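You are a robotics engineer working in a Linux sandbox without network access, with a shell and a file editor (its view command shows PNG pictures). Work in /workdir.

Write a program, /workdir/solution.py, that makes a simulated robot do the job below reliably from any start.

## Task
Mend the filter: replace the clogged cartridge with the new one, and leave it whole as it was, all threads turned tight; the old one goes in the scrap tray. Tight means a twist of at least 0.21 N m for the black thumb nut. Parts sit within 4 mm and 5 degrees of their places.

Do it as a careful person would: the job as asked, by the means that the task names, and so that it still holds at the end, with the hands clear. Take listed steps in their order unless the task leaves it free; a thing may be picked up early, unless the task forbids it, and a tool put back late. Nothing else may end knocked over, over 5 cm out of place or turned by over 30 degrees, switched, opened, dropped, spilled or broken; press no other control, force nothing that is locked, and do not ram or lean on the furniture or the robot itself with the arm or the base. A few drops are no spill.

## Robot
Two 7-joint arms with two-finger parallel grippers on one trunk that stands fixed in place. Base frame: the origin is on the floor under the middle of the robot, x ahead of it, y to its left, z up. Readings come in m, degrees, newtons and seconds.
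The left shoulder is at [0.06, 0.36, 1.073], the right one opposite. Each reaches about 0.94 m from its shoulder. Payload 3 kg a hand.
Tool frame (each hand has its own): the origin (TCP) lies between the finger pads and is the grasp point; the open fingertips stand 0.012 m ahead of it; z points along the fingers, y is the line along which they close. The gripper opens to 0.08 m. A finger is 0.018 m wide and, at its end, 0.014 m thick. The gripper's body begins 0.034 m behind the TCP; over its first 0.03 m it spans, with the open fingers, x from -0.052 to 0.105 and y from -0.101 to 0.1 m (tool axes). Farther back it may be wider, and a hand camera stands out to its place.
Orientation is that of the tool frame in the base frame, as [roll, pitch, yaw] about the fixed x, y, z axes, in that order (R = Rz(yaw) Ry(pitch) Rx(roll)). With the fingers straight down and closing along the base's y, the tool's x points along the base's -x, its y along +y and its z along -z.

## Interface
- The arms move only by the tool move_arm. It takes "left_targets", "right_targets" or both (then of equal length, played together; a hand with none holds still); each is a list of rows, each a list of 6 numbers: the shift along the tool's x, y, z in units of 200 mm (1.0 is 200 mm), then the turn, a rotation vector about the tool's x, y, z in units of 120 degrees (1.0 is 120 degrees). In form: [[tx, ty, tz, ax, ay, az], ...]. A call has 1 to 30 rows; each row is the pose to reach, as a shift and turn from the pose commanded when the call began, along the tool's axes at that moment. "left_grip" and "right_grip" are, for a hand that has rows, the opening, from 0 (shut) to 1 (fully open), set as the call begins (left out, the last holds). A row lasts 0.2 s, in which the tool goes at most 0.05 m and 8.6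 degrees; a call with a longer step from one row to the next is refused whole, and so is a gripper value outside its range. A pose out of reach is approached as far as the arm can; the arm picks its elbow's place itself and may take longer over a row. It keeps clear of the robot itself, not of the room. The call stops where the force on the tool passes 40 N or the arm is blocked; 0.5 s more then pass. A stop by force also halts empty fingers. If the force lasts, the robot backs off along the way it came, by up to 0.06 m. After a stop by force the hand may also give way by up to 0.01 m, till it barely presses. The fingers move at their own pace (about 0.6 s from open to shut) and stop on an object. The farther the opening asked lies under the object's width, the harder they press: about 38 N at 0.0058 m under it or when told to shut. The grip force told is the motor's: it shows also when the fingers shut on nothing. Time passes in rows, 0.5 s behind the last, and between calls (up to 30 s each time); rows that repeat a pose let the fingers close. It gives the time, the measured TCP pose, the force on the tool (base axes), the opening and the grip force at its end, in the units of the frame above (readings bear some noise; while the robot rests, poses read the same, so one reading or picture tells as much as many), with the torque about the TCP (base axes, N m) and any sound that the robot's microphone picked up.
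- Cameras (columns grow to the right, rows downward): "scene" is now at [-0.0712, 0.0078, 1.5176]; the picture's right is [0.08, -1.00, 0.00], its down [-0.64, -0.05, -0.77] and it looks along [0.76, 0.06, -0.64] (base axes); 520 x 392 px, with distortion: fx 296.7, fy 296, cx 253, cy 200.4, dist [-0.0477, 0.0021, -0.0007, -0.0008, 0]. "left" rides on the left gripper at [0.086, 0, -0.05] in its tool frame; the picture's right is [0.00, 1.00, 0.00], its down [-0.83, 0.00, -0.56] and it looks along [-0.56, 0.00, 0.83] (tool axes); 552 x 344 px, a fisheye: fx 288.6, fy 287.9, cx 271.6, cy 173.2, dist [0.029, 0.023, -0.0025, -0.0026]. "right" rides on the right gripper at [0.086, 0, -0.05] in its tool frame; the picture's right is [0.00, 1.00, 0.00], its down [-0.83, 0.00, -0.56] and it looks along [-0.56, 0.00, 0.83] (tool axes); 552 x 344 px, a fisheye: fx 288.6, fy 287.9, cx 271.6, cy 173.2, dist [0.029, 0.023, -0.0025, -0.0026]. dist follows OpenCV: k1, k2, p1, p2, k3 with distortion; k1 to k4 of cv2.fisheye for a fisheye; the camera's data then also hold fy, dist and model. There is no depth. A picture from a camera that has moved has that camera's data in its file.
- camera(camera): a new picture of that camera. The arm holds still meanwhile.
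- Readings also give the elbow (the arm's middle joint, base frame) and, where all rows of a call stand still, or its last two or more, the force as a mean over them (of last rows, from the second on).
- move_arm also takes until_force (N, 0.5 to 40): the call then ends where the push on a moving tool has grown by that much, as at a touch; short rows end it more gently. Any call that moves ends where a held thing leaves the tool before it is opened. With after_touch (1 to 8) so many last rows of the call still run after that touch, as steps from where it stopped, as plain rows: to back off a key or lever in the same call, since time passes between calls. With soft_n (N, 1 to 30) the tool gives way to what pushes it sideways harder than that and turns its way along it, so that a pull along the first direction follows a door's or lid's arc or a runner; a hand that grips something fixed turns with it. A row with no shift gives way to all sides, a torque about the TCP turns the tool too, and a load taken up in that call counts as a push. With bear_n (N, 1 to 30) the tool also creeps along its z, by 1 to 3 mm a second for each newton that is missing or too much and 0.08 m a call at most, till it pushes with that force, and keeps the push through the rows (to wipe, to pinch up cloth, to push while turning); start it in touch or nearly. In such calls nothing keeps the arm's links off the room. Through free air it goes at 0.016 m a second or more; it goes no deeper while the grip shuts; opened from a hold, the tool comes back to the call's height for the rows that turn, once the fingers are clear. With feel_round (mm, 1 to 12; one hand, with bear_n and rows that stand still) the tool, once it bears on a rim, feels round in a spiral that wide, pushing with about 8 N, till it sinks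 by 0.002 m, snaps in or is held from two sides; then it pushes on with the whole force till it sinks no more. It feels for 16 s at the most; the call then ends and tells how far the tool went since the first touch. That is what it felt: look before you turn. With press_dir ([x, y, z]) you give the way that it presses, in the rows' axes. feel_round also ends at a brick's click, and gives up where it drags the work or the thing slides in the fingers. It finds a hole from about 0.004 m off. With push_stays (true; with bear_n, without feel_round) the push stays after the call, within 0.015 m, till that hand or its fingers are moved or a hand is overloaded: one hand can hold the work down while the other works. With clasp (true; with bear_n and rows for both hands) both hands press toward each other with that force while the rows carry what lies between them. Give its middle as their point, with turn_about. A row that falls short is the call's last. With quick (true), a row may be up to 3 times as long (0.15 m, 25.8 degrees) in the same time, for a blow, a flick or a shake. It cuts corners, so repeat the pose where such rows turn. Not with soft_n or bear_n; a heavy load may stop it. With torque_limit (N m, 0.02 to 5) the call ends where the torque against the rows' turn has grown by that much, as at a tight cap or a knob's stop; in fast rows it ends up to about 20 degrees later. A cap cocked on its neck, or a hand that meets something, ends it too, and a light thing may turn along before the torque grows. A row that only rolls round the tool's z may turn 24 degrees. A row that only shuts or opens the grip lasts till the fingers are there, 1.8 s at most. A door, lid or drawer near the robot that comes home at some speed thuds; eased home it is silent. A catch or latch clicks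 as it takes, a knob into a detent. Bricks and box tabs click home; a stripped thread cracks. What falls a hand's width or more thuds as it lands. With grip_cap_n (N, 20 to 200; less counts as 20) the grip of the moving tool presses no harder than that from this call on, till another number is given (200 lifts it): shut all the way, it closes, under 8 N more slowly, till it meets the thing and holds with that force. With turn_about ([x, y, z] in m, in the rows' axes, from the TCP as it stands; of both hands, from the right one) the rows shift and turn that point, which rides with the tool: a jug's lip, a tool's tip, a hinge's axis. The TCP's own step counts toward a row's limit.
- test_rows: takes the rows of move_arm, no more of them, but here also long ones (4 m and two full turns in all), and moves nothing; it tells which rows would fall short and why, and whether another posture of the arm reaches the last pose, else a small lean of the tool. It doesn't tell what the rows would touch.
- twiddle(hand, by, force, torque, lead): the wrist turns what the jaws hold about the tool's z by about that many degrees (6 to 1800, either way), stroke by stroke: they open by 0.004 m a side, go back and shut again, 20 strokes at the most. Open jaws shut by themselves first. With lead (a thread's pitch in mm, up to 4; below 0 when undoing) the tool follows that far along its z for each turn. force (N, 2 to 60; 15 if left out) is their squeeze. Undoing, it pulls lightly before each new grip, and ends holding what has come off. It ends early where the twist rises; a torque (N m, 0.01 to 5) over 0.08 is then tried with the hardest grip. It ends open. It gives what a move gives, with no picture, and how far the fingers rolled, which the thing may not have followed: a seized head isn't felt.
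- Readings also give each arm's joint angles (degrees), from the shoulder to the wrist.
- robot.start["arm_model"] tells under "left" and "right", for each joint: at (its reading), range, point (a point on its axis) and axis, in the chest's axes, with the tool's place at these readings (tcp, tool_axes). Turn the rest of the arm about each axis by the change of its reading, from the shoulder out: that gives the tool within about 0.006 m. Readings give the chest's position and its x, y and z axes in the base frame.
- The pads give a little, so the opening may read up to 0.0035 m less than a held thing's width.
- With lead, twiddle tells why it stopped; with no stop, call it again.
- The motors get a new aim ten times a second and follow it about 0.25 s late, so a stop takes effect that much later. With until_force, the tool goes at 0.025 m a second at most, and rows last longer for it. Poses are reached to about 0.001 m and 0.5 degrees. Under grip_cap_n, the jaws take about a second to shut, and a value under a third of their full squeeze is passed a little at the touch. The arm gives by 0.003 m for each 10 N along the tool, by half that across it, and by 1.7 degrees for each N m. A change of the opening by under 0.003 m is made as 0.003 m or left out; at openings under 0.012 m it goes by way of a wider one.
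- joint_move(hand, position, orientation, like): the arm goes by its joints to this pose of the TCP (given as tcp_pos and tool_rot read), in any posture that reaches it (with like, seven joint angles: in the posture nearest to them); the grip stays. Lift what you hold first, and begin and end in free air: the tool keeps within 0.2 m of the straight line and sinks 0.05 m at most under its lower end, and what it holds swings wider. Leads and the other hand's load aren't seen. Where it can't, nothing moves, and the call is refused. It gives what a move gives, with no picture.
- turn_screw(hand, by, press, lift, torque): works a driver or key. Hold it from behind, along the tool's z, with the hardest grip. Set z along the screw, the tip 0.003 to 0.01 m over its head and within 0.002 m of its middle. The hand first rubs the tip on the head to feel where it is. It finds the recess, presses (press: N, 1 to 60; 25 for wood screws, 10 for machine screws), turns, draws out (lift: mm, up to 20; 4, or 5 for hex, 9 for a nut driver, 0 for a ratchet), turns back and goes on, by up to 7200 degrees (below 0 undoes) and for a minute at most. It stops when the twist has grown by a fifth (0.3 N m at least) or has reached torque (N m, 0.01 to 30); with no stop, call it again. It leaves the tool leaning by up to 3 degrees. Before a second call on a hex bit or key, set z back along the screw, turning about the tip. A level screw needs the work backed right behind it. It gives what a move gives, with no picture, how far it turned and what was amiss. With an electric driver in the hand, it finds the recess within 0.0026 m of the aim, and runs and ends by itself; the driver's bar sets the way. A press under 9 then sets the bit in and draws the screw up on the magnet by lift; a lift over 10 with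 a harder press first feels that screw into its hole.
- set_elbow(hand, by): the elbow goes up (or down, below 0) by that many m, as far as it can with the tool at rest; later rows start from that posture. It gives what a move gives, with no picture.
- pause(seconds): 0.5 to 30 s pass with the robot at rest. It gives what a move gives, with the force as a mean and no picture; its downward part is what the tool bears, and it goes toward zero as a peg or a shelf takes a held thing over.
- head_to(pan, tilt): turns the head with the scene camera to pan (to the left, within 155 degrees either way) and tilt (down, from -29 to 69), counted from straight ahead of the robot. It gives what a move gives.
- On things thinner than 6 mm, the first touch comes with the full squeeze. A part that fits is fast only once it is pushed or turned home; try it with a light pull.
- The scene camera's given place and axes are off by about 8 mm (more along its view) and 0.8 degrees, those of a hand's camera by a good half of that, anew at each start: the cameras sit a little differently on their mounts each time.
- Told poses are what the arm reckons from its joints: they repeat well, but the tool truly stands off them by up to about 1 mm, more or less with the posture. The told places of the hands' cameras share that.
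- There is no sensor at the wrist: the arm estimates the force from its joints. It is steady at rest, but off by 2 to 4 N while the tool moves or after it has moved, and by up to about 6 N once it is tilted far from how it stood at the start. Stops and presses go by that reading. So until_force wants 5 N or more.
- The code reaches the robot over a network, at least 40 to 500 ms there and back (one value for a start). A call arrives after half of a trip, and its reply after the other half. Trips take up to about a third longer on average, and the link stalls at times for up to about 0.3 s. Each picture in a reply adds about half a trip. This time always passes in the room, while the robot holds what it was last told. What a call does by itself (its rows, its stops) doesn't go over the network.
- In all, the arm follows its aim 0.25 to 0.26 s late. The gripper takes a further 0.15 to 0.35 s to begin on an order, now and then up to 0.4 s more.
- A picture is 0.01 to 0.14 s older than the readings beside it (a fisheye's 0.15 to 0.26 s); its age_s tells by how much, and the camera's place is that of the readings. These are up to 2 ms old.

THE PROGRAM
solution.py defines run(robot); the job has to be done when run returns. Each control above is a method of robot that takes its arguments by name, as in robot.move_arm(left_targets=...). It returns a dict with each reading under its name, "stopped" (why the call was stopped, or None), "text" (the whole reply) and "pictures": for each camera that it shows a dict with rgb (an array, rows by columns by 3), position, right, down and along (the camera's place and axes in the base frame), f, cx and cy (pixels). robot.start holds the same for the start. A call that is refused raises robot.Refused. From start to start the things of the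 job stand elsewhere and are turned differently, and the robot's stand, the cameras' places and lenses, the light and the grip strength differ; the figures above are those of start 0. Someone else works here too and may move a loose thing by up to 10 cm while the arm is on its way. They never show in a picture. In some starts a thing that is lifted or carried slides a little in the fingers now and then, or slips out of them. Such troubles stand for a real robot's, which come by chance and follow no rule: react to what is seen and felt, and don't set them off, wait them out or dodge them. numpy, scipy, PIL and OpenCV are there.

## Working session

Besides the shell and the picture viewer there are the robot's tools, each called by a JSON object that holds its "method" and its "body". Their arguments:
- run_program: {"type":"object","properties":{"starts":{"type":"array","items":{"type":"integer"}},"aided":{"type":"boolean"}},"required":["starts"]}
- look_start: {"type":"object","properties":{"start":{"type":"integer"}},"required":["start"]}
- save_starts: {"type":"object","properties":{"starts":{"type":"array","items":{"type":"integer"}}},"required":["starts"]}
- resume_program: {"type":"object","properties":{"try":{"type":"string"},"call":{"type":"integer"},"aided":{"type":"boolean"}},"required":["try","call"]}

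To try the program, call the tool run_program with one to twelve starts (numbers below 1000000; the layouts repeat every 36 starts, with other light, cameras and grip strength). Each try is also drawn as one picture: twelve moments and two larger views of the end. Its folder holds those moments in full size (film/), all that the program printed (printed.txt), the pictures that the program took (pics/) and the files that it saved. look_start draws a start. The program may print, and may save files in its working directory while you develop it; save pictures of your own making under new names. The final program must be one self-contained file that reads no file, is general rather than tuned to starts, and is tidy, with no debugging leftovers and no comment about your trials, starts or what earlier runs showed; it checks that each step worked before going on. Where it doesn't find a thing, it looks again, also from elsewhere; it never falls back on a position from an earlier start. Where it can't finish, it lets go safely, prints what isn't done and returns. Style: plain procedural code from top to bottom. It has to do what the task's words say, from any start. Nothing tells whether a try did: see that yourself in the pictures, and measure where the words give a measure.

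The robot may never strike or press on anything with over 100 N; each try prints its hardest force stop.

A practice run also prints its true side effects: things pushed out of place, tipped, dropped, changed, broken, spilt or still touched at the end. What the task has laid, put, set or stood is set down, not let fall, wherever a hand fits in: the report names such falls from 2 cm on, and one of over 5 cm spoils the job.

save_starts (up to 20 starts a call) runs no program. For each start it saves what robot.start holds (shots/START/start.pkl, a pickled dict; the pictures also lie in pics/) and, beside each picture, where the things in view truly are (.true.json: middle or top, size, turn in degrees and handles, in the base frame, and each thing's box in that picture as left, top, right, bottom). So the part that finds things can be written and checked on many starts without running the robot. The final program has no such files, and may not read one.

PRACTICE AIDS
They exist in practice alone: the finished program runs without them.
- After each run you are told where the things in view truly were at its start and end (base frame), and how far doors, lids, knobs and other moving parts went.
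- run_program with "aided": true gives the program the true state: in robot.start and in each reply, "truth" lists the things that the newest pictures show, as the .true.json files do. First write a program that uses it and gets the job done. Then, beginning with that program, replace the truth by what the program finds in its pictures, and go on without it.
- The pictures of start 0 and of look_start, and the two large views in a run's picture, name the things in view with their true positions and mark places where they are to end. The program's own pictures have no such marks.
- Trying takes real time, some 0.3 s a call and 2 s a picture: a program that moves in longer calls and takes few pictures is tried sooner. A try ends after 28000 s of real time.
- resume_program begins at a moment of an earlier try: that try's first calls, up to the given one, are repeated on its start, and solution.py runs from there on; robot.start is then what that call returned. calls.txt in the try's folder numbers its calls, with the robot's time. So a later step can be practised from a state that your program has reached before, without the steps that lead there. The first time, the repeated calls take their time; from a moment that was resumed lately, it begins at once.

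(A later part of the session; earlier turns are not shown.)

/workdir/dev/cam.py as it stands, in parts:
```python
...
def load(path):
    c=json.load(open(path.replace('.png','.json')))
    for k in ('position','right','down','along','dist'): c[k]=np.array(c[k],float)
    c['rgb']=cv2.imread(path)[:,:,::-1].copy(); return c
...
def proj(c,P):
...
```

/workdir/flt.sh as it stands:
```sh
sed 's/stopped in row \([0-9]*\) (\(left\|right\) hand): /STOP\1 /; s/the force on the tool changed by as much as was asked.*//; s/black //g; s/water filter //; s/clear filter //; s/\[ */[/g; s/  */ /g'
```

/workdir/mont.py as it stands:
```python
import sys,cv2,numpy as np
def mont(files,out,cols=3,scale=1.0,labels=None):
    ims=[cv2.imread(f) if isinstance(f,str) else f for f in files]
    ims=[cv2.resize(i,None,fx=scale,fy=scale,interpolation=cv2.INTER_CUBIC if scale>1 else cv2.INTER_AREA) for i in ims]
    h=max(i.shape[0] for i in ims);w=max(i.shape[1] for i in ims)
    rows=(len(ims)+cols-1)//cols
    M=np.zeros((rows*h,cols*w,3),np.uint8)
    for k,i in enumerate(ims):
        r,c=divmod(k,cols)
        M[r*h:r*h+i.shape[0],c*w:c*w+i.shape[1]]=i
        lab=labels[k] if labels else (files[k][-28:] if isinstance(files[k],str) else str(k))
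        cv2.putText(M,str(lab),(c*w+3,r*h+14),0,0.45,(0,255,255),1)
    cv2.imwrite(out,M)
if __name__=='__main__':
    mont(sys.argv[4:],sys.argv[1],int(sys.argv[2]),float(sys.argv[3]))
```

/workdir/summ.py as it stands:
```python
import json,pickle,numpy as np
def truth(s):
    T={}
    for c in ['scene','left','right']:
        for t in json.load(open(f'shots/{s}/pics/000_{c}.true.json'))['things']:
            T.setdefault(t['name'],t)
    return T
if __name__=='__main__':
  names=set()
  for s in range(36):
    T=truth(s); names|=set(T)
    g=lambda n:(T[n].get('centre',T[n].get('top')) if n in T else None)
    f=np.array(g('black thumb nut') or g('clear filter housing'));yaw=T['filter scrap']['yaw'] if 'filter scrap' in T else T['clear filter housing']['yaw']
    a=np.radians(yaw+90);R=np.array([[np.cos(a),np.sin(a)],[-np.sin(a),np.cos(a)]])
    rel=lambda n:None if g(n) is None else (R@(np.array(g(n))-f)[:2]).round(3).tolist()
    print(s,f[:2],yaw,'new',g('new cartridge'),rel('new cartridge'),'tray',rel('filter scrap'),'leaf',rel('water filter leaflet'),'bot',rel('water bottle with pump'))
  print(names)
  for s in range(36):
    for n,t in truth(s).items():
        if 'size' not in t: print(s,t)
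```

View /workdir/m1.png

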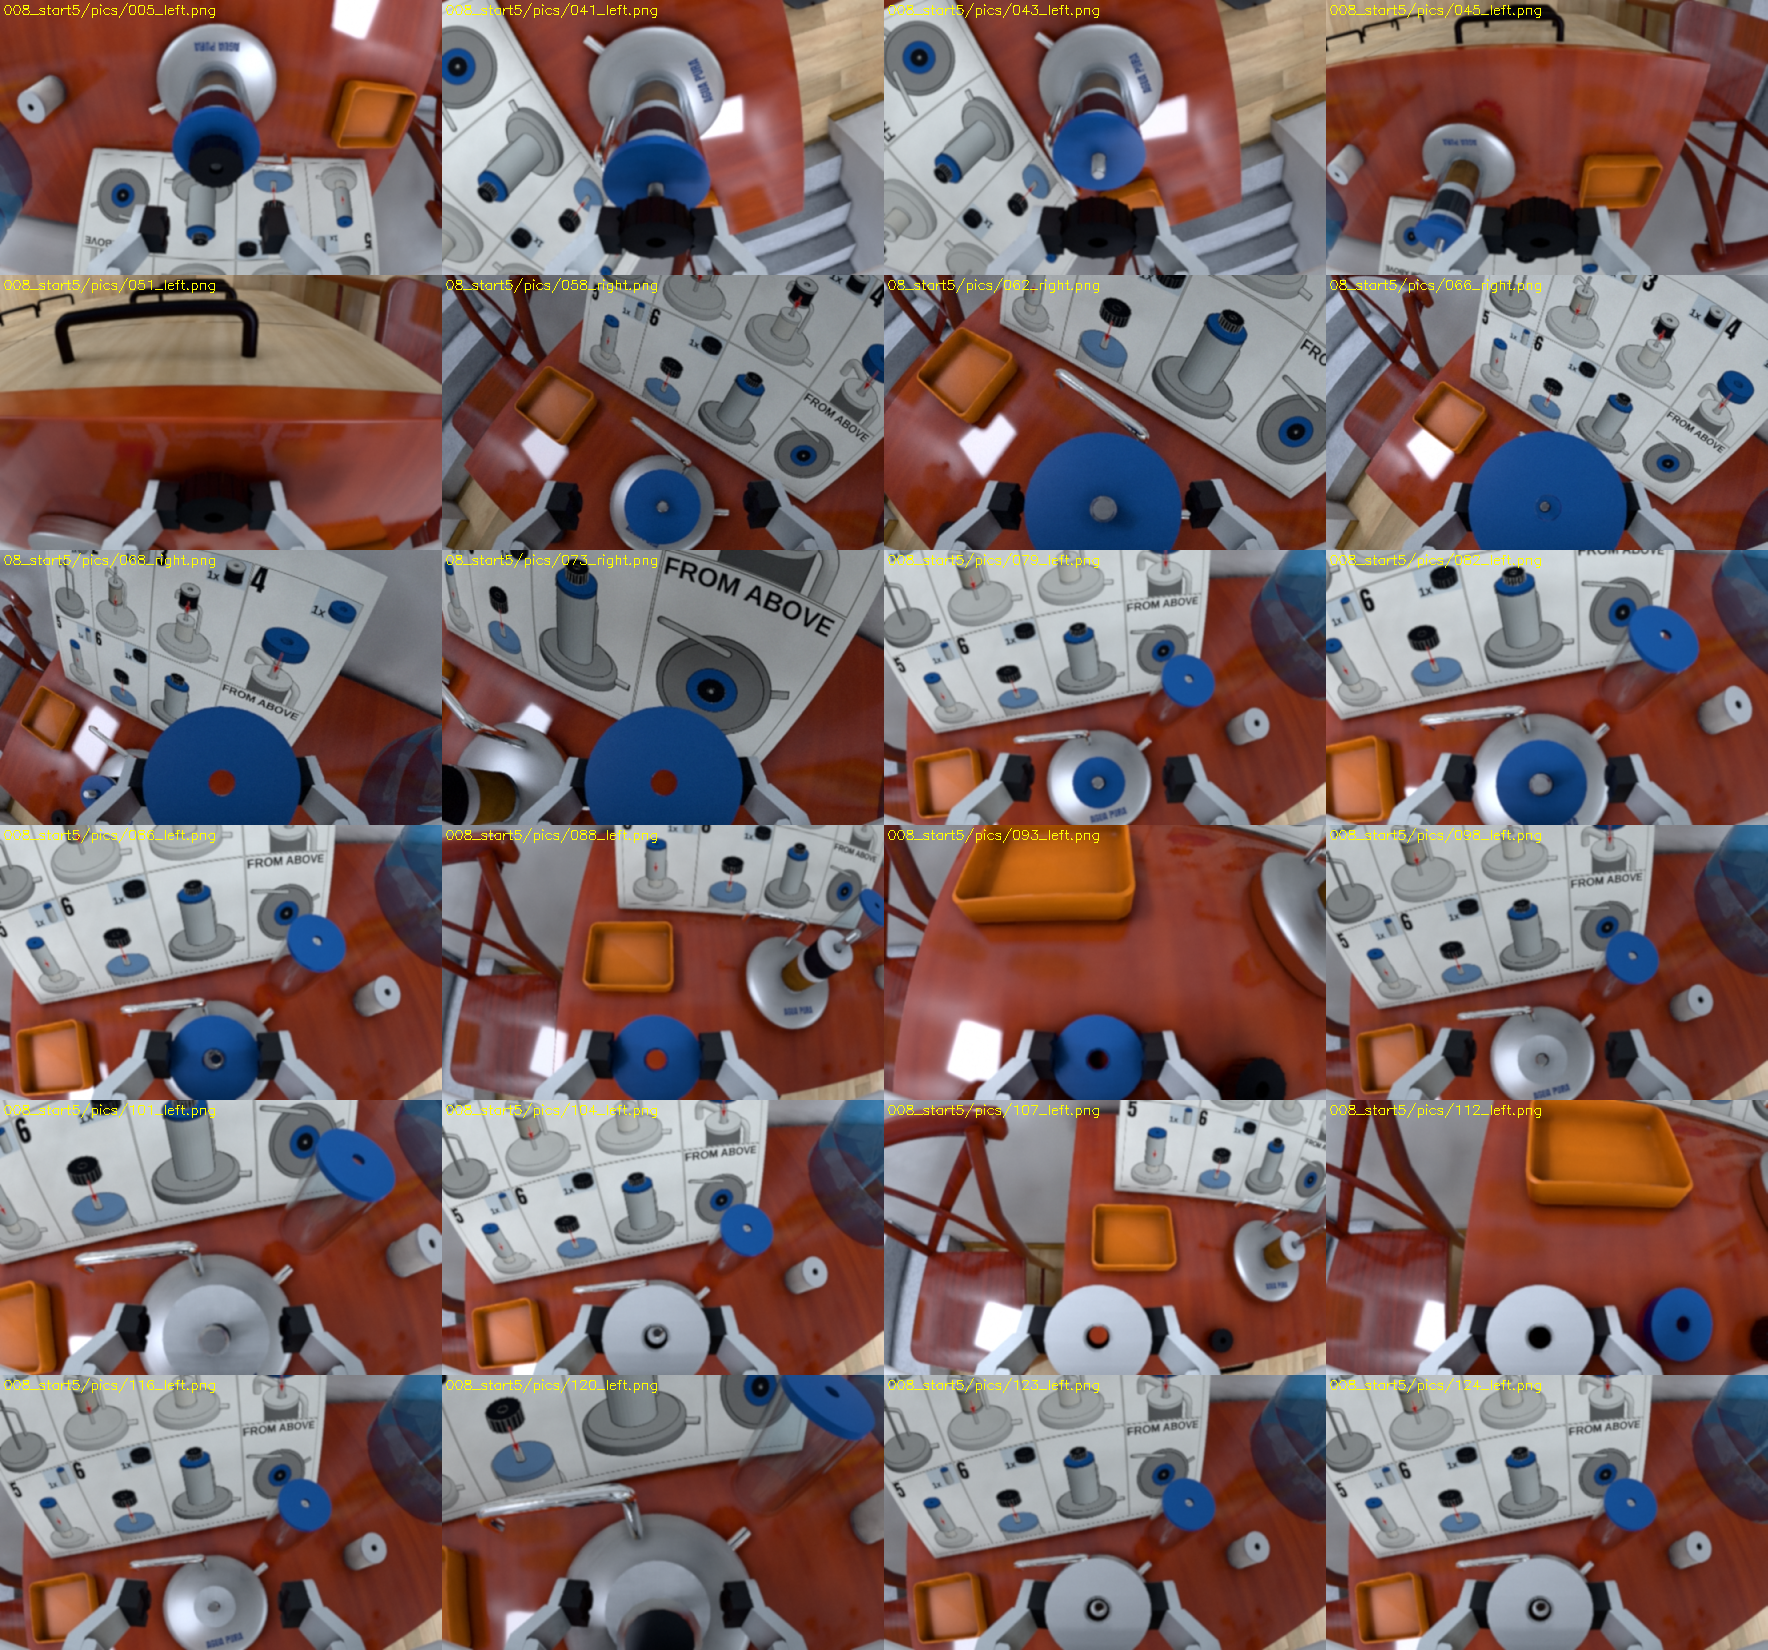

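View /workdir/m2.png

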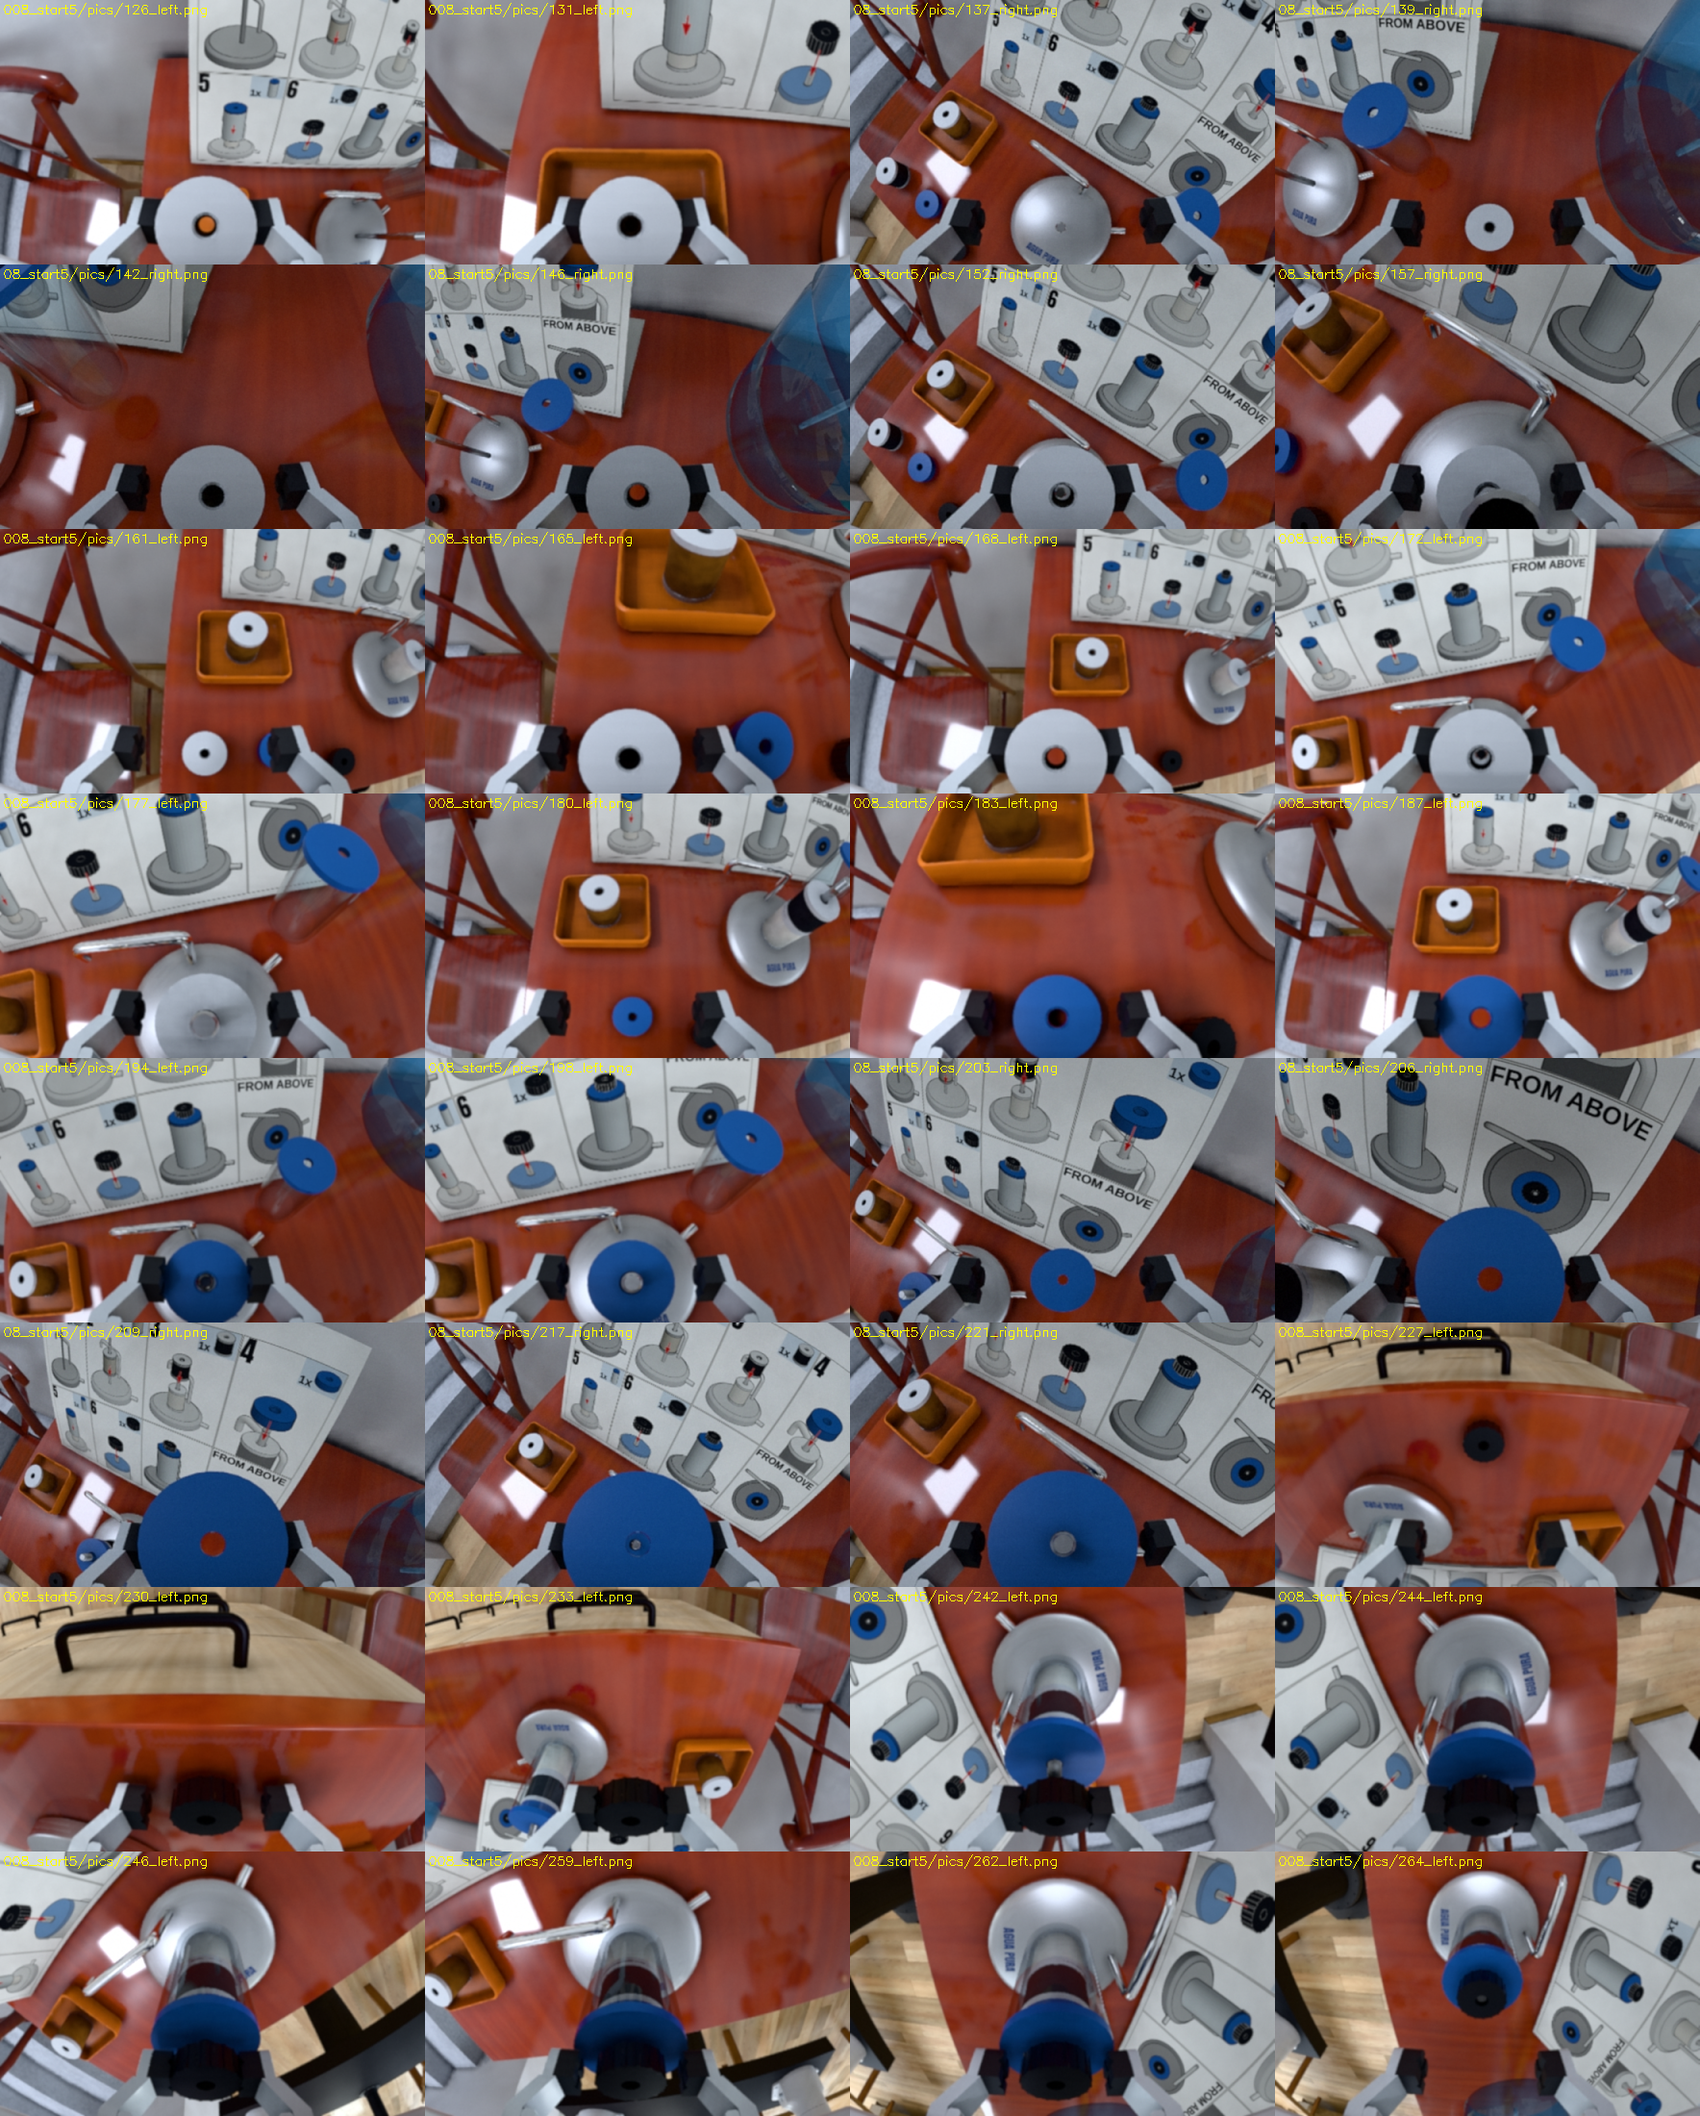

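```bash
cd /workdir && cat > t.py <<'E'
import cv2,numpy as np
from mont import mont
P='runs/008_start5/pics/'
def crop(f,x,y,w=184,h=184,s=3):
    i=cv2.imread(P+f)[max(y,0):y+h,x:x+w]; return cv2.resize(i,None,fx=s,fy=s,interpolation=cv2.INTER_CUBIC)
mont([crop('005_left.png',180,25,184,220),crop('088_left.png',350,100,200,170),crop('146_right.png',0,120,200,200),crop('180_left.png',370,80,182,180),crop('233_left.png',90,140,270,204,2),crop('107_left.png',180,160,200,184)],'m1.png',3)
E
python3 t.py; grep -n "hardest\|side eff\|tight\|went\|turned" runs/008_start5/printed.txt | tail; tail -c 1500 runs/008_start5/printed.txt; head -c 600 runs/008_start5/calls.txt
```

```text
d one']
turn 1436 t 369.8 [0.7162, 0.0504, 1.003] [-15.1  -0.2] F [0.1, -0.1, -1.3] gap 0.0312 43.2 q [ 10  37  21  77 -13  68  17] W [0.64 0.1  1.21] E [0.3  0.29 1.28] stopped in row 5 (left hand): the torque grew by the amount asked; the commanded pose is now the measured one
[-0.14, -0.24, 0.23]
!! 413.0 ['fingers rolled: 720.0', 'strokes: 5']
 t 413.0 [0.7167, 0.0501, 1.0001] [-195.6   -0.4] F [0.1, 0.0, -0.1] gap 0.0486 0.1 q [  -1   42   38   76  -26   71 -158] W [0.65 0.11 1.21] E [0.32 0.32 1.26] 
, tilt: [6.2, 38.4]
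fingers rolled: 720.0
strokes: 5
     [('black thumb nut', [0.716, 0.05, 0.994], -106.0, 0), ('water filter base', [0.716, 0.05, 0.925], -90.0, 0)]
!! 449.9 ['fingers rolled: 224.0', 'strokes: 4', 'stopped: the twist at the wrist rose to the torque asked for']
 t 449.9 [0.7164, 0.0502, 0.9991] [-86.1  -0.5] F [-0.2, 0.3, 1.3] gap 0.0486 0.1 q [ 12  37  19  77 -12  67 -55] W [0.64 0.1  1.21] E [0.3  0.28 1.28] the twist at the wrist rose to the torque asked for
, tilt: [6.2, 38.4]
fingers rolled: 224.0
strokes: 4
stopped: the twist at the wrist rose to the torque asked for
     [('black thumb nut', [0.716, 0.05, 0.993], 18.0, 0), ('water filter base', [0.716, 0.05, 0.925], -90.0, 0)]
     [('new cartridge', [0.716, 0.051, 0.9], -25.0, 0), ('clear filter housing', [0.716, 0.05, 0.929], -90.0, 0), ('black thumb nut', [0.716, 0.05, 0.993], 18.0, 0), ('clogged cartridge', [0.752, 0.265, 0.88], -74.0, 0), ('water filter base', [0.716, 0.05, 0.925], -90.0, 0)]
1 4.6 s move_arm
2 6.2 s move_arm
3 9.3 s move_arm
4 9.5 s camera
5 10.6 s move_arm
6 11.5 s move_arm
7 12.4 s move_arm
8 13.2 s move_arm
9 16.3 s move_arm
10 20.1 s move_arm
11 23.8 s move_arm
12 27.6 s move_arm
13 31.5 s move_arm
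14 35.5 s move_arm
15 39.5 s move_arm
16 43.3 s move_arm
17 47.4 s move_arm
18 51.2 s move_arm
19 54.9 s move_arm
20 58.9 s move_arm
21 60.0 s move_arm
22 60.9 s move_arm
23 64.8 s move_arm
24 68.6 s move_arm
25 69.8 s move_arm
26 70.7 s move_arm
27 74.7 s move_arm
28 78.6 s move_arm
29 79.5 s move_arm
30 79.7 s camera
31 80.7 s move_arm
32 80.8 s camera
33 83.5 s m
```

View /workdir/m1.png

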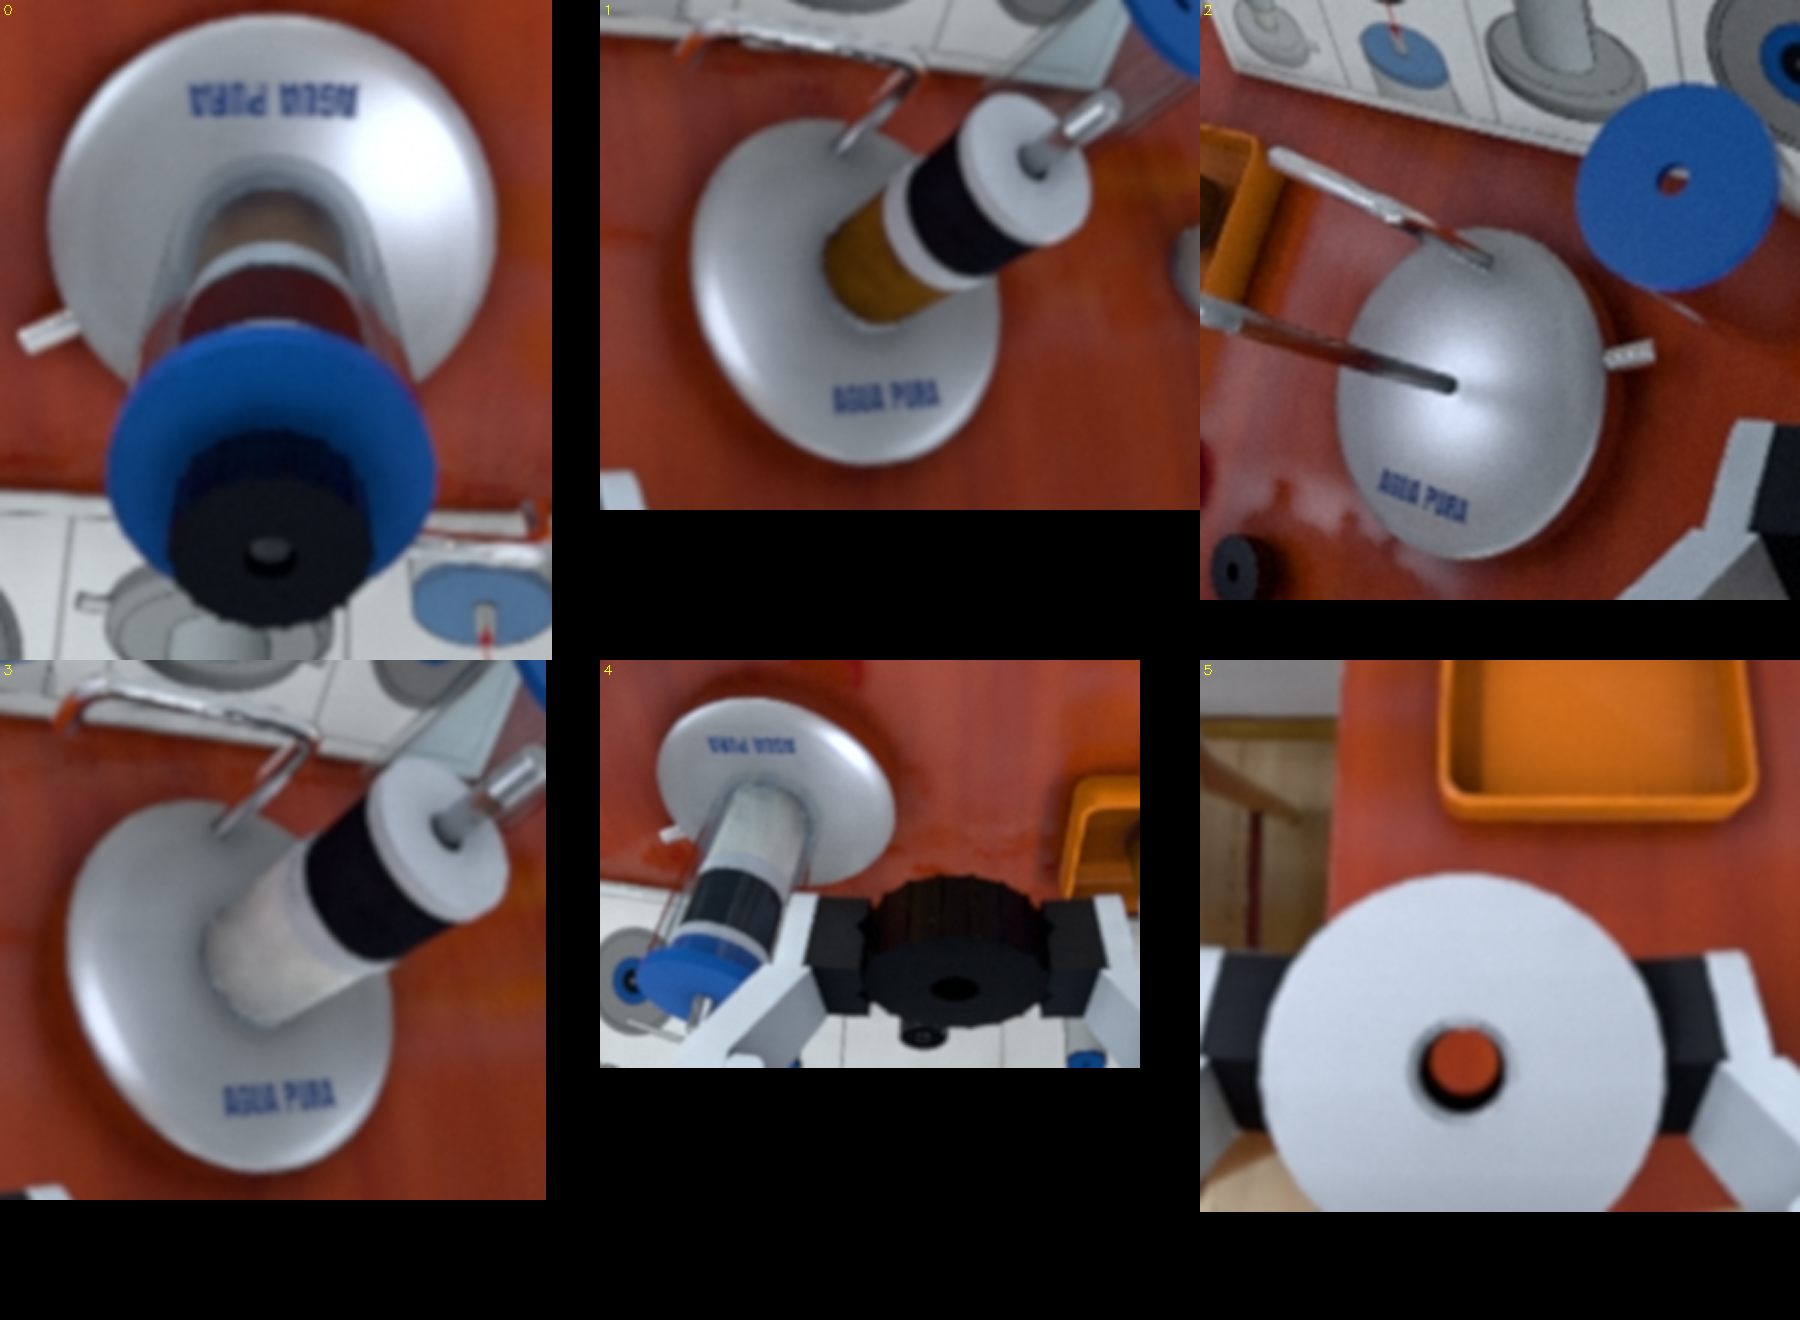

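```bash
cd /workdir && cat > t.py <<'E'
import sys; sys.path.insert(0,'dev')
import numpy as np,cv2
from cam import *
from summ import truth
out={}
for s in range(36):
    T=truth(s); F=np.array(T['clear filter housing']['centre']); a=np.radians(T['clear filter housing']['yaw']+90)
    X=np.array([np.cos(a),np.sin(a),0]);Y=np.array([-X[1],X[0],0])
    for c in ['left','right','scene']:
        C=load(f'shots/{s}/pics/000_{c}.png')
        def col(P,r=2):
            u,v=proj(C,P).round().astype(int)
            if not(r<=u<C['rgb'].shape[1]-r and r<=v<C['rgb'].shape[0]-r): return None
            return np.median(C['rgb'][v-r:v+r+1,u-r:u+r+1].reshape(-1,3),0)
        z=lambda h:np.array([F[0],F[1],h])
        D={'table':col(z(.85)-.11*X+.15*Y,4),'table2':col(z(.85)-.12*X-.3*Y,4),'tray':col(z(.86)+.035*X+.215*Y),'base':col(z(.874)-.04*X+.035*Y),'new':col(np.array(T['new cartridge']['centre'])+[0,0,.005],1)}
        if c!='scene': D['finger']=np.median(C['rgb'][325:335,85:95].reshape(-1,3),0); D['pad']=np.median(C['rgb'][285:295,140:150].reshape(-1,3),0)
        for k,v in D.items():
            if v is not None: out.setdefault((k,c=='scene'),[]).append(v)
for k,v in out.items():
    v=np.array(v); f=lambda x:np.percentile(x,[0,5,50,95,100]).round(2)
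    print(k,'R',f(v[:,0]),'G/R',f(v[:,1]/v[:,0]),'B/R',f(v[:,2]/v[:,0]))
E
python3 t.py; python3 - <<'E'
import pickle
r=pickle.load(open('/workdir/shots/5/start.pkl','rb'))
print(r.keys()); print({k:(type(v).__name__,getattr(v,'shape',v)) for k,v in r['pictures']['left'].items()})
E
```

```text
('table', False) R [ 83.   96.  120.5 152.7 173. ] G/R [0.32 0.34 0.4  0.51 0.57] B/R [0.07 0.13 0.27 0.45 0.57]
('table2', False) R [ 70.   83.8  97.  119.  132. ] G/R [0.28 0.31 0.36 0.44 0.47] B/R [0.05 0.07 0.22 0.37 0.39]
('tray', False) R [103.  122.  155.  199.9 221. ] G/R [0.44 0.45 0.48 0.51 0.54] B/R [0.01 0.03 0.08 0.15 0.19]
('base', False) R [ 72.    90.55 125.5  183.   255.  ] G/R [0.78 0.91 0.97 1.04 1.07] B/R [0.71 0.87 0.98 1.13 1.2 ]
('new', False) R [ 16.    99.65 132.5  177.95 191.  ] G/R [0.87 0.89 0.97 1.06 1.27] B/R [0.56 0.8  0.96 1.15 1.88]
('finger', False) R [ 64.    70.82 118.   209.9  228.  ] G/R [0.94 0.96 1.02 1.09 1.13] B/R [0.87 0.91 1.04 1.19 1.28]
('pad', False) R [ 4.    7.   21.   44.45 56.  ] G/R [0.55 0.64 0.88 1.24 1.38] B/R [0.25 0.43 0.83 1.57 2.4 ]
('table', True) R [ 94.   95.  123.  151.5 158. ] G/R [0.32 0.33 0.37 0.41 0.44] B/R [0.09 0.11 0.19 0.29 0.37]
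('table2', True) R [ 84.   85.5 104.  130.  132. ] G/R [0.32 0.34 0.4  0.45 0.52] B/R [0.04 0.18 0.29 0.43 0.51]
('tray', True) R [114.   123.25 153.5  194.5  218.  ] G/R [0.44 0.45 0.48 0.51 0.56] B/R [0.01 0.02 0.05 0.1  0.12]
('base', True) R [ 65.    94.75 122.   180.75 208.  ] G/R [0.29 0.6  0.98 1.04 1.09] B/R [0.1  0.53 0.99 1.11 1.18]
('new', True) R [111.   121.   151.   193.25 205.  ] G/R [0.55 0.86 0.95 1.03 1.13] B/R [0.44 0.76 0.93 1.07 1.16]
dict_keys(['stopped', 'text', 'time', 'left_tcp_pos', 'left_tool_rot', 'left_contact_force', 'left_ft_torque', 'left_finger_gap', 'left_gripper_force', 'left_joint angles', 'left_elbow', 'right_tcp_pos', 'right_tool_rot', 'right_contact_force', 'right_ft_torque', 'right_finger_gap', 'right_gripper_force', 'right_joint angles', 'right_elbow', 'chest position', 'chest axes', 'head pan, tilt', 'pictures', 'arm_model'])
{'position': ('ndarray', (3,)), 'right': ('ndarray', (3,)), 'down': ('ndarray', (3,)), 'along': ('ndarray', (3,)), 'f': ('float', 288.6), 'cx': ('float', 271.6), 'cy': ('float', 173.2), 'fy': ('float', 287.9), 'dist': ('ndarray', (4,)), 'model': ('str', 'fisheye'), 'age_s': ('float', 0.167), 'rgb': ('ndarray', (344, 552, 3))}
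```

```bash
cd /workdir && for s in 0 6 11; do echo == $s; grep -E "^(home|over| at|on | down|reset)" runs/008_start$s/printed.txt | grep -v "^ at" | sed 's/F \[.*\] gap [0-9.]* [0-9.]*//; s/stopped in.*//; s/  */ /g' | cut -c1-150; done; python3 - <<'E'
import pickle,numpy as np
A=[]
for s in range(36):
    r=pickle.load(open(f'/workdir/shots/{s}/start.pkl','rb'))
    A.append(list(r['left_tcp_pos'])+list(r['right_tcp_pos'])+[r['left_tool_rot'][2]%360,r['right_tool_rot'][2]%360]+list(r['head pan, tilt']))
A=np.array(A); print(A.min(0),A.max(0))
E
```

```text
== 0
home t 6.3 [0.5799, 0.3596, 1.1] [-180.3 57. ] q [ 28 -15 -35 135 -140 -1 -51] W [0.44 0.43 1.26] E [0.07 0.41 1.4 ] 
 down t 89.8 [0.7158, -0.1479, 0.8649] [ 0.1 -0.1] q [17 38 1 94 -1 48 18] W [ 0.63 -0.18 1.07] E [ 0.31 -0.28 1.27] 
over housing t 102.6 [0.7505, -0.0257, 1.0597] [205.5 57.2] q [ 15 30 3 93 -90 -6 -95] W [ 0.63 -0.18 1.17] E [ 0.28 -0.3 1.31] 
 down t 116.0 [0.9354, -0.1242, 0.9424] [195.1 57.2] q [ 2 69 17 53 -54 4 -143] W [ 0.74 -0.23 1. ] E [ 0.38 -0.32 1.11] 
over disc t 127.3 [0.7535, -0.0229, 1.0603] [-198.9 56.9] q [ 37 32 -17 93 -66 -2 -104] W [0.61 0.12 1.15] E [0.26 0.24 1.3 ] 
 down t 138.6 [0.5638, 0.0406, 0.8691] [-179.8 57.2] q [ 72 28 -37 125 -120 24 -21] W [0.43 0.07 1.05] E [0.17 0.18 1.32] 
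over block t 145.8 [0.754, -0.0257, 1.0618] [-199. 57.1] q [ 39 32 -19 93 -64 -2 -106] W [0.6 0.11 1.15] E [0.26 0.23 1.3 ] 
 down t 159.9 [0.5067, 0.0957, 0.8773] [-180.1 57.1] q [ 74 16 -38 140 -128 31 -18] W [0.38 0.12 1.06] E [0.15 0.23 1.36] 
over clogged t 167.0 [0.753, -0.0242, 1.0601] [-198.8 57.1] q [ 40 32 -20 94 -64 -3 -105] W [0.6 0.12 1.15] E [0.26 0.23 1.3 ] 
== 6
home t 6.3 [0.5502, -0.3007, 1.0997] [179.7 56.7] q [ 19 -20 -20 144 -120 4 -66] W [ 0.4 -0.38 1.24] E [ 0.04 -0.4 1.4 ] 
 down t 91.4 [0.6561, 0.1501, 0.8643] [-0.2 -0.1] q [ 16 30 4 109 -3 41 21] W [0.57 0.18 1.07] E [0.28 0.29 1.31] 
over housing t 106.8 [0.763, 0.0489, 1.0595] [210.2 56.8] q [ 47 54 -46 55 -112 -32 -39] W [ 0.67 -0.07 1.23] E [ 0.3 -0.19 1.21] 
 down t 122.1 [0.8231, -0.1518, 0.9436] [195.3 57.3] q [ 39 53 -43 91 -49 -29 -108] W [ 0.66 -0.28 1.03] E [ 0.32 -0.22 1.21] 
over disc t 133.5 [0.7659, 0.0501, 1.0606] [-193.7 57.2] q [ 36 29 -22 96 -78 -4 -92] W [0.62 0.18 1.17] E [0.26 0.26 1.31] 
 down t 146.8 [0.6765, 0.2309, 0.8654] [-180. 57.] q [ 22 27 -10 118 -158 22 -10] W [0.55 0.25 1.05] E [0.27 0.29 1.32] 
over block t 154.3 [0.7665, 0.05, 1.0588] [-193.5 57. ] q [ 37 30 -24 96 -75 -4 -94] W [0.61 0.18 1.17] E [0.26 0.25 1.31] 
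 down t 169.1 [0.6763, 0.3106, 0.8778] [-179.7 57. ] q [ -17 25 21 122 -164 24 -21] W [0.55 0.34 1.06] E [0.26 0.39 1.33] 
over clogged t 177.0 [0.7656, 0.0508, 1.0593] [-193.4 57. ] q [ 8 28 12 95 -93 8 -89] W [0.62 0.18 1.17] E [0.28 0.31 1.31] 
 down t 192.7 [0.8016, 0.2652, 0.8942] [-180. 57.1] q [ -10 41 16 93 -143 14 -44] W [0.66 0.33 1.06] E [0.33 0.38 1.26] 
over new t 206.0 [0.6892, -0.082, 0.9993] [190. 57.3] q [ 19 20 2 110 -126 11 -48] W [ 0.56 -0.17 1.16] E [ 0.24 -0.3 1.34] 
on new t 221.2 [0.7656, 0.0496, 1.0456] [210.3 56.9] q [ 14 39 12 86 -70 -2 -120] W [ 0.63 -0.12 1.12] E [ 0.31 -0.28 1.27] 
over block t 234.3 [0.6755, 0.3097, 0.9997] [-179.7 57. ] q [ -7 11 10 120 -157 8 -23] W [0.55 0.34 1.18] E [0.2 0.36 1.37] 
on block t 251.0 [0.7669, 0.0502, 1.0319] [-194. 57.3] q [ 6 31 15 94 -103 8 -80] W [0.63 0.18 1.16] E [0.29 0.31 1.3 ] 
over disc t 261.9 [0.6773, 0.2299, 1.001] [-180.3 57.2] q [ -4 12 13 120 -136 13 -41] W [0.54 0.29 1.17] E [0.21 0.35 1.37] 
on disc t 278.4 [0.7657, 0.0496, 1.018] [-193.6 56.6] q [ 9 32 12 93 -104 8 -79] W [0.63 0.17 1.15] E [0.29 0.31 1.3 ] 
over housing t 292.2 [0.8229, -0.1496, 1.0601] [195.6 56.9] q [ 29 43 -31 69 -121 -23 -45] W [ 0.7 -0.25 1.22] E [ 0.31 -0.27 1.26] 
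on housing t 309.4 [0.7615, 0.0474, 1.0971] [209.9 57.3] q [ 34 53 -13 38 -164 -33 -7] W [ 0.66 -0.03 1.28] E [ 0.32 -0.21 1.2 ] 
reset t 328.3 [0.5008, 0.3, 1.1198] [-0.2 -0.1] q [ -4 -20 10 132 4 68 5] W [0.41 0.31 1.33] E [0.03 0.34 1.4 ] 
over nut t 331.4 [0.6553, 0.151, 0.9614] [-0.1 0. ] q [ 4 22 16 107 -7 52 24] W [0.58 0.19 1.17] E [0.25 0.32 1.34] 
== 11
home t 6.2 [0.55, -0.2999, 1.0995] [179.8 56.7] q [ 15 -19 -16 144 -122 3 -62] W [ 0.4 -0.38 1.25] E [ 0.04 -0.39 1.4 ] 
 down t 87.8 [0.6062, 0.2001, 0.8646] [-0.1 0. ] q [ 18 21 -1 123 0 36 16] W [0.52 0.22 1.07] E [0.24 0.3 1.34] 
over housing t 102.3 [0.7135, 0.0993, 1.0587] [215. 56.8] q [ 54 48 -43 67 -107 -28 -50] W [ 0.64 -0.04 1.22] E [ 0.27 -0.17 1.24] 
 down t 117.3 [0.7738, -0.101, 0.9437] [199.6 56.8] q [ 0 40 19 88 -142 4 -51] W [ 0.66 -0.21 1.1 ] E [ 0.32 -0.34 1.26] 
over disc t 127.2 [0.716, 0.1005, 1.0599] [-191.4 56.9] q [ 41 21 -28 103 -113 -3 -58] W [0.59 0.2 1.21] E [0.22 0.27 1.34] 
 down t 138.5 [0.6263, 0.2804, 0.8647] [-180.1 57.2] q [ 4 20 4 131 -164 29 -11] W [0.5 0.3 1.05] E [0.24 0.34 1.34] 
over block t 145.7 [0.7164, 0.1011, 1.0602] [-191.4 56.9] q [ 16 18 0 106 -109 4 -69] W [0.58 0.21 1.2 ] E [0.23 0.31 1.35] 
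 down t 161.3 [0.6269, 0.3606, 0.8778] [-180. 57.] q [ -79 55 70 136 -158 37 -71] W [0.47 0.44 1.02] E [0.19 0.62 1.23] 
over clogged t 168.2 [0.714, 0.0988, 1.0609] [-191.7 57.1] q [ -45 42 75 112 -116 34 -91] W [0.56 0.22 1.17] E [0.28 0.46 1.29] 
 down t 181.8 [0.7505, 0.3146, 0.8959] [-179.8 57.3] q [ -57 58 63 112 -146 34 -77] W [0.59 0.4 1.02] E [0.28 0.56 1.21] 
over new t 194.4 [0.6644, -0.0858, 1.0005] [189.9 56.9] q [ 45 18 -25 112 -131 7 -36] W [ 0.54 -0.16 1.17] E [ 0.21 -0.26 1.35] 
on new t 219.3 [0.7155, 0.1002, 1.0451] [215. 57.1] q [ 53 48 -41 70 -103 -26 -56] W [ 0.64 -0.04 1.2 ] E [ 0.27 -0.17 1.24] 
over block t 245.9 [0.6262, 0.3594, 0.999] [-179.8 57.2] q [ -91 38 86 136 -140 25 -73] W [0.47 0.44 1.13] E [0.14 0.56 1.32] 
on block t 259.3 [0.7165, 0.0998, 1.032] [-191.7 57. ] q [ -42 43 70 112 -120 33 -86] W [0.57 0.22 1.15] E [0.29 0.46 1.29] 
over disc t 268.8 [0.6255, 0.2787, 1.0002] [-179.7 57.5] q [ -80 29 87 136 -135 29 -63] W [0.47 0.36 1.15] E [0.17 0.5 1.35] 
on disc t 283.1 [0.7155, 0.1012, 1.0189] [-191.7 57.2] q [ -40 41 67 112 -122 31 -83] W [0.57 0.22 1.14] E [0.29 0.45 1.29] 
over housing t 294.7 [0.7725, -0.1035, 1.0618] [199.9 57.3] q [ 23 32 -12 82 -134 -13 -44] W [ 0.66 -0.21 1.23] E [ 0.28 -0.29 1.3 ] 
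on housing t 310.6 [0.7136, 0.0977, 1.0975] [214.9 56.9] q [ 50 48 -38 56 -127 -31 -31] W [ 0.63 -0.01 1.27] E [ 0.28 -0.18 1.24] 
reset t 328.4 [0.4999, 0.2998, 1.1205] [ 0.1 -0.1] q [ -3 -20 10 132 4 68 5] W [0.41 0.31 1.33] E [0.03 0.34 1.4 ] 
over nut t 331.2 [0.6051, 0.2005, 0.9602] [-0. -0.] q [ 1 12 16 122 -4 47 19] W [0.52 0.23 1.17] E [0.2 0.34 1.37] 
[ 4.3380e-01  1.5860e-01  1.1560e+00  4.5900e-01 -3.4620e-01  1.1614e+00
  1.7990e+02  1.7990e+02 -7.3000e+00  2.5400e+01] [ 6.2170e-01  3.4500e-01  1.2632e+00  6.5520e-01 -1.2200e-01  1.2653e+00
  1.8020e+02  1.8010e+02  1.1100e+01  4.0000e+01]
```

```bash
cd /workdir && grep -rh -A3 "test_rows\|fall short\|falls short" runs/*/printed.txt | head -20; grep -h "^!!" runs/008_start16/printed.txt | cut -c1-200 | head -20; grep -n -B6 -A6 "203.9" runs/008_start16/printed.txt | bash flt.sh | cut -c1-220
```

```text
!! 203.9 ['heard: thud']
!! 328.1 ['stopped in row 2 (right hand): the torque grew by the amount asked; the commanded pose is now the measured one']
!! 371.0 ['fingers rolled: 720.0', 'strokes: 5']
!! 424.5 ['fingers rolled: 720.0', 'strokes: 6']
85- lifted t 195.6 [0.6518, -0.1863, 1.0596] [190.1 57. ] F [1.0, -1.9, -2.1] gap 0.0403 37.0 q [-4 6 16 120 -137 3 -44] W [0.53 -0.27 1.23] E [0.17 -0.35 1.38] 
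86- [('new cartridge', [0.652, -0.185, 1.045], -165.0, 1)]
87-on new t 200.3 [0.7158, -0.0507, 1.0448] [205. 56.4] F [2.1, -1.6, -0.9] gap 0.0403 36.1 q [8 25 11 97 -122 -4 -66] W [0.61 -0.19 1.19] E [0.26 -0.31 1.32] 
88- [('new cartridge', [0.716, -0.049, 1.03], -151.0, 1)]
89- tip t 201.5 [0.7161, -0.05, 1.0295] [205.4 57.1] F [0.7, -2.8, -0.6] gap 0.0403 37.0 q [3 28 18 97 -131 -1 -60] W [0.61 -0.18 1.18] E [0.27 -0.32 1.32] 
90- seat t 202.7 [0.716, -0.0497, 1.0245] [205.4 57.3] F [2.1, -5.8, -2.8] gap 0.0403 37.2 q [2 28 20 97 -132 0 -58] W [0.61 -0.18 1.18] E [0.28 -0.33 1.32] STOP1 
91:!! 203.9 ['heard: thud']
92- [('new cartridge', [0.715, -0.05, 0.9], -150.0, 0), ('base', [0.716, -0.05, 0.925], -90.0, 0)]
93: released t 203.9 [0.7161, -0.0486, 1.0248] [205.4 57.3] F [1.3, -1.7, -0.3] gap 0.0643 0.0 q [2 28 20 97 -132 0 -59] W [0.61 -0.18 1.18] E [0.28 -0.32 1.32] 
94-over block t 209.2 [0.6259, 0.2095, 0.9994] [-179.8 57.3] F [1.6, 0.9, 2.2] gap 0.0643 0.1 q [62 8 -49 128 -139 12 -28] W [0.49 0.25 1.18] E [0.16 0.3 1.38] 
95- [('carbon block', [0.627, 0.209, 0.87], -99.0, 0)]
96- at t 211.9 [0.6265, 0.21, 0.8795] [-179.9 56.8] F [1.2, -0.9, 2.5] gap 0.0643 0.1 q [51 24 -35 126 -157 21 0] W [0.5 0.21 1.07] E [0.22 0.24 1.33] 
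97- [('carbon block', [0.627, 0.209, 0.87], -99.0, 0)]
98- gripped t 213.2 [0.6265, 0.2099, 0.8795] [-179.8 56.8] F [1.2, -1.0, 2.4] gap 0.0407 37.2 q [51 24 -35 126 -157 21 0] W [0.5 0.21 1.07] E [0.22 0.24 1.33] 
99- lifted t 216.4 [0.6259, 0.2097, 1.0597] [-179.8 56.8] F [1.2, -0.5, -0.2] gap 0.0407 36.9 q [66 -2 -55 130 -118 12 -57] W [0.48 0.28 1.21] E [0.14 0.36 1.39] 
```

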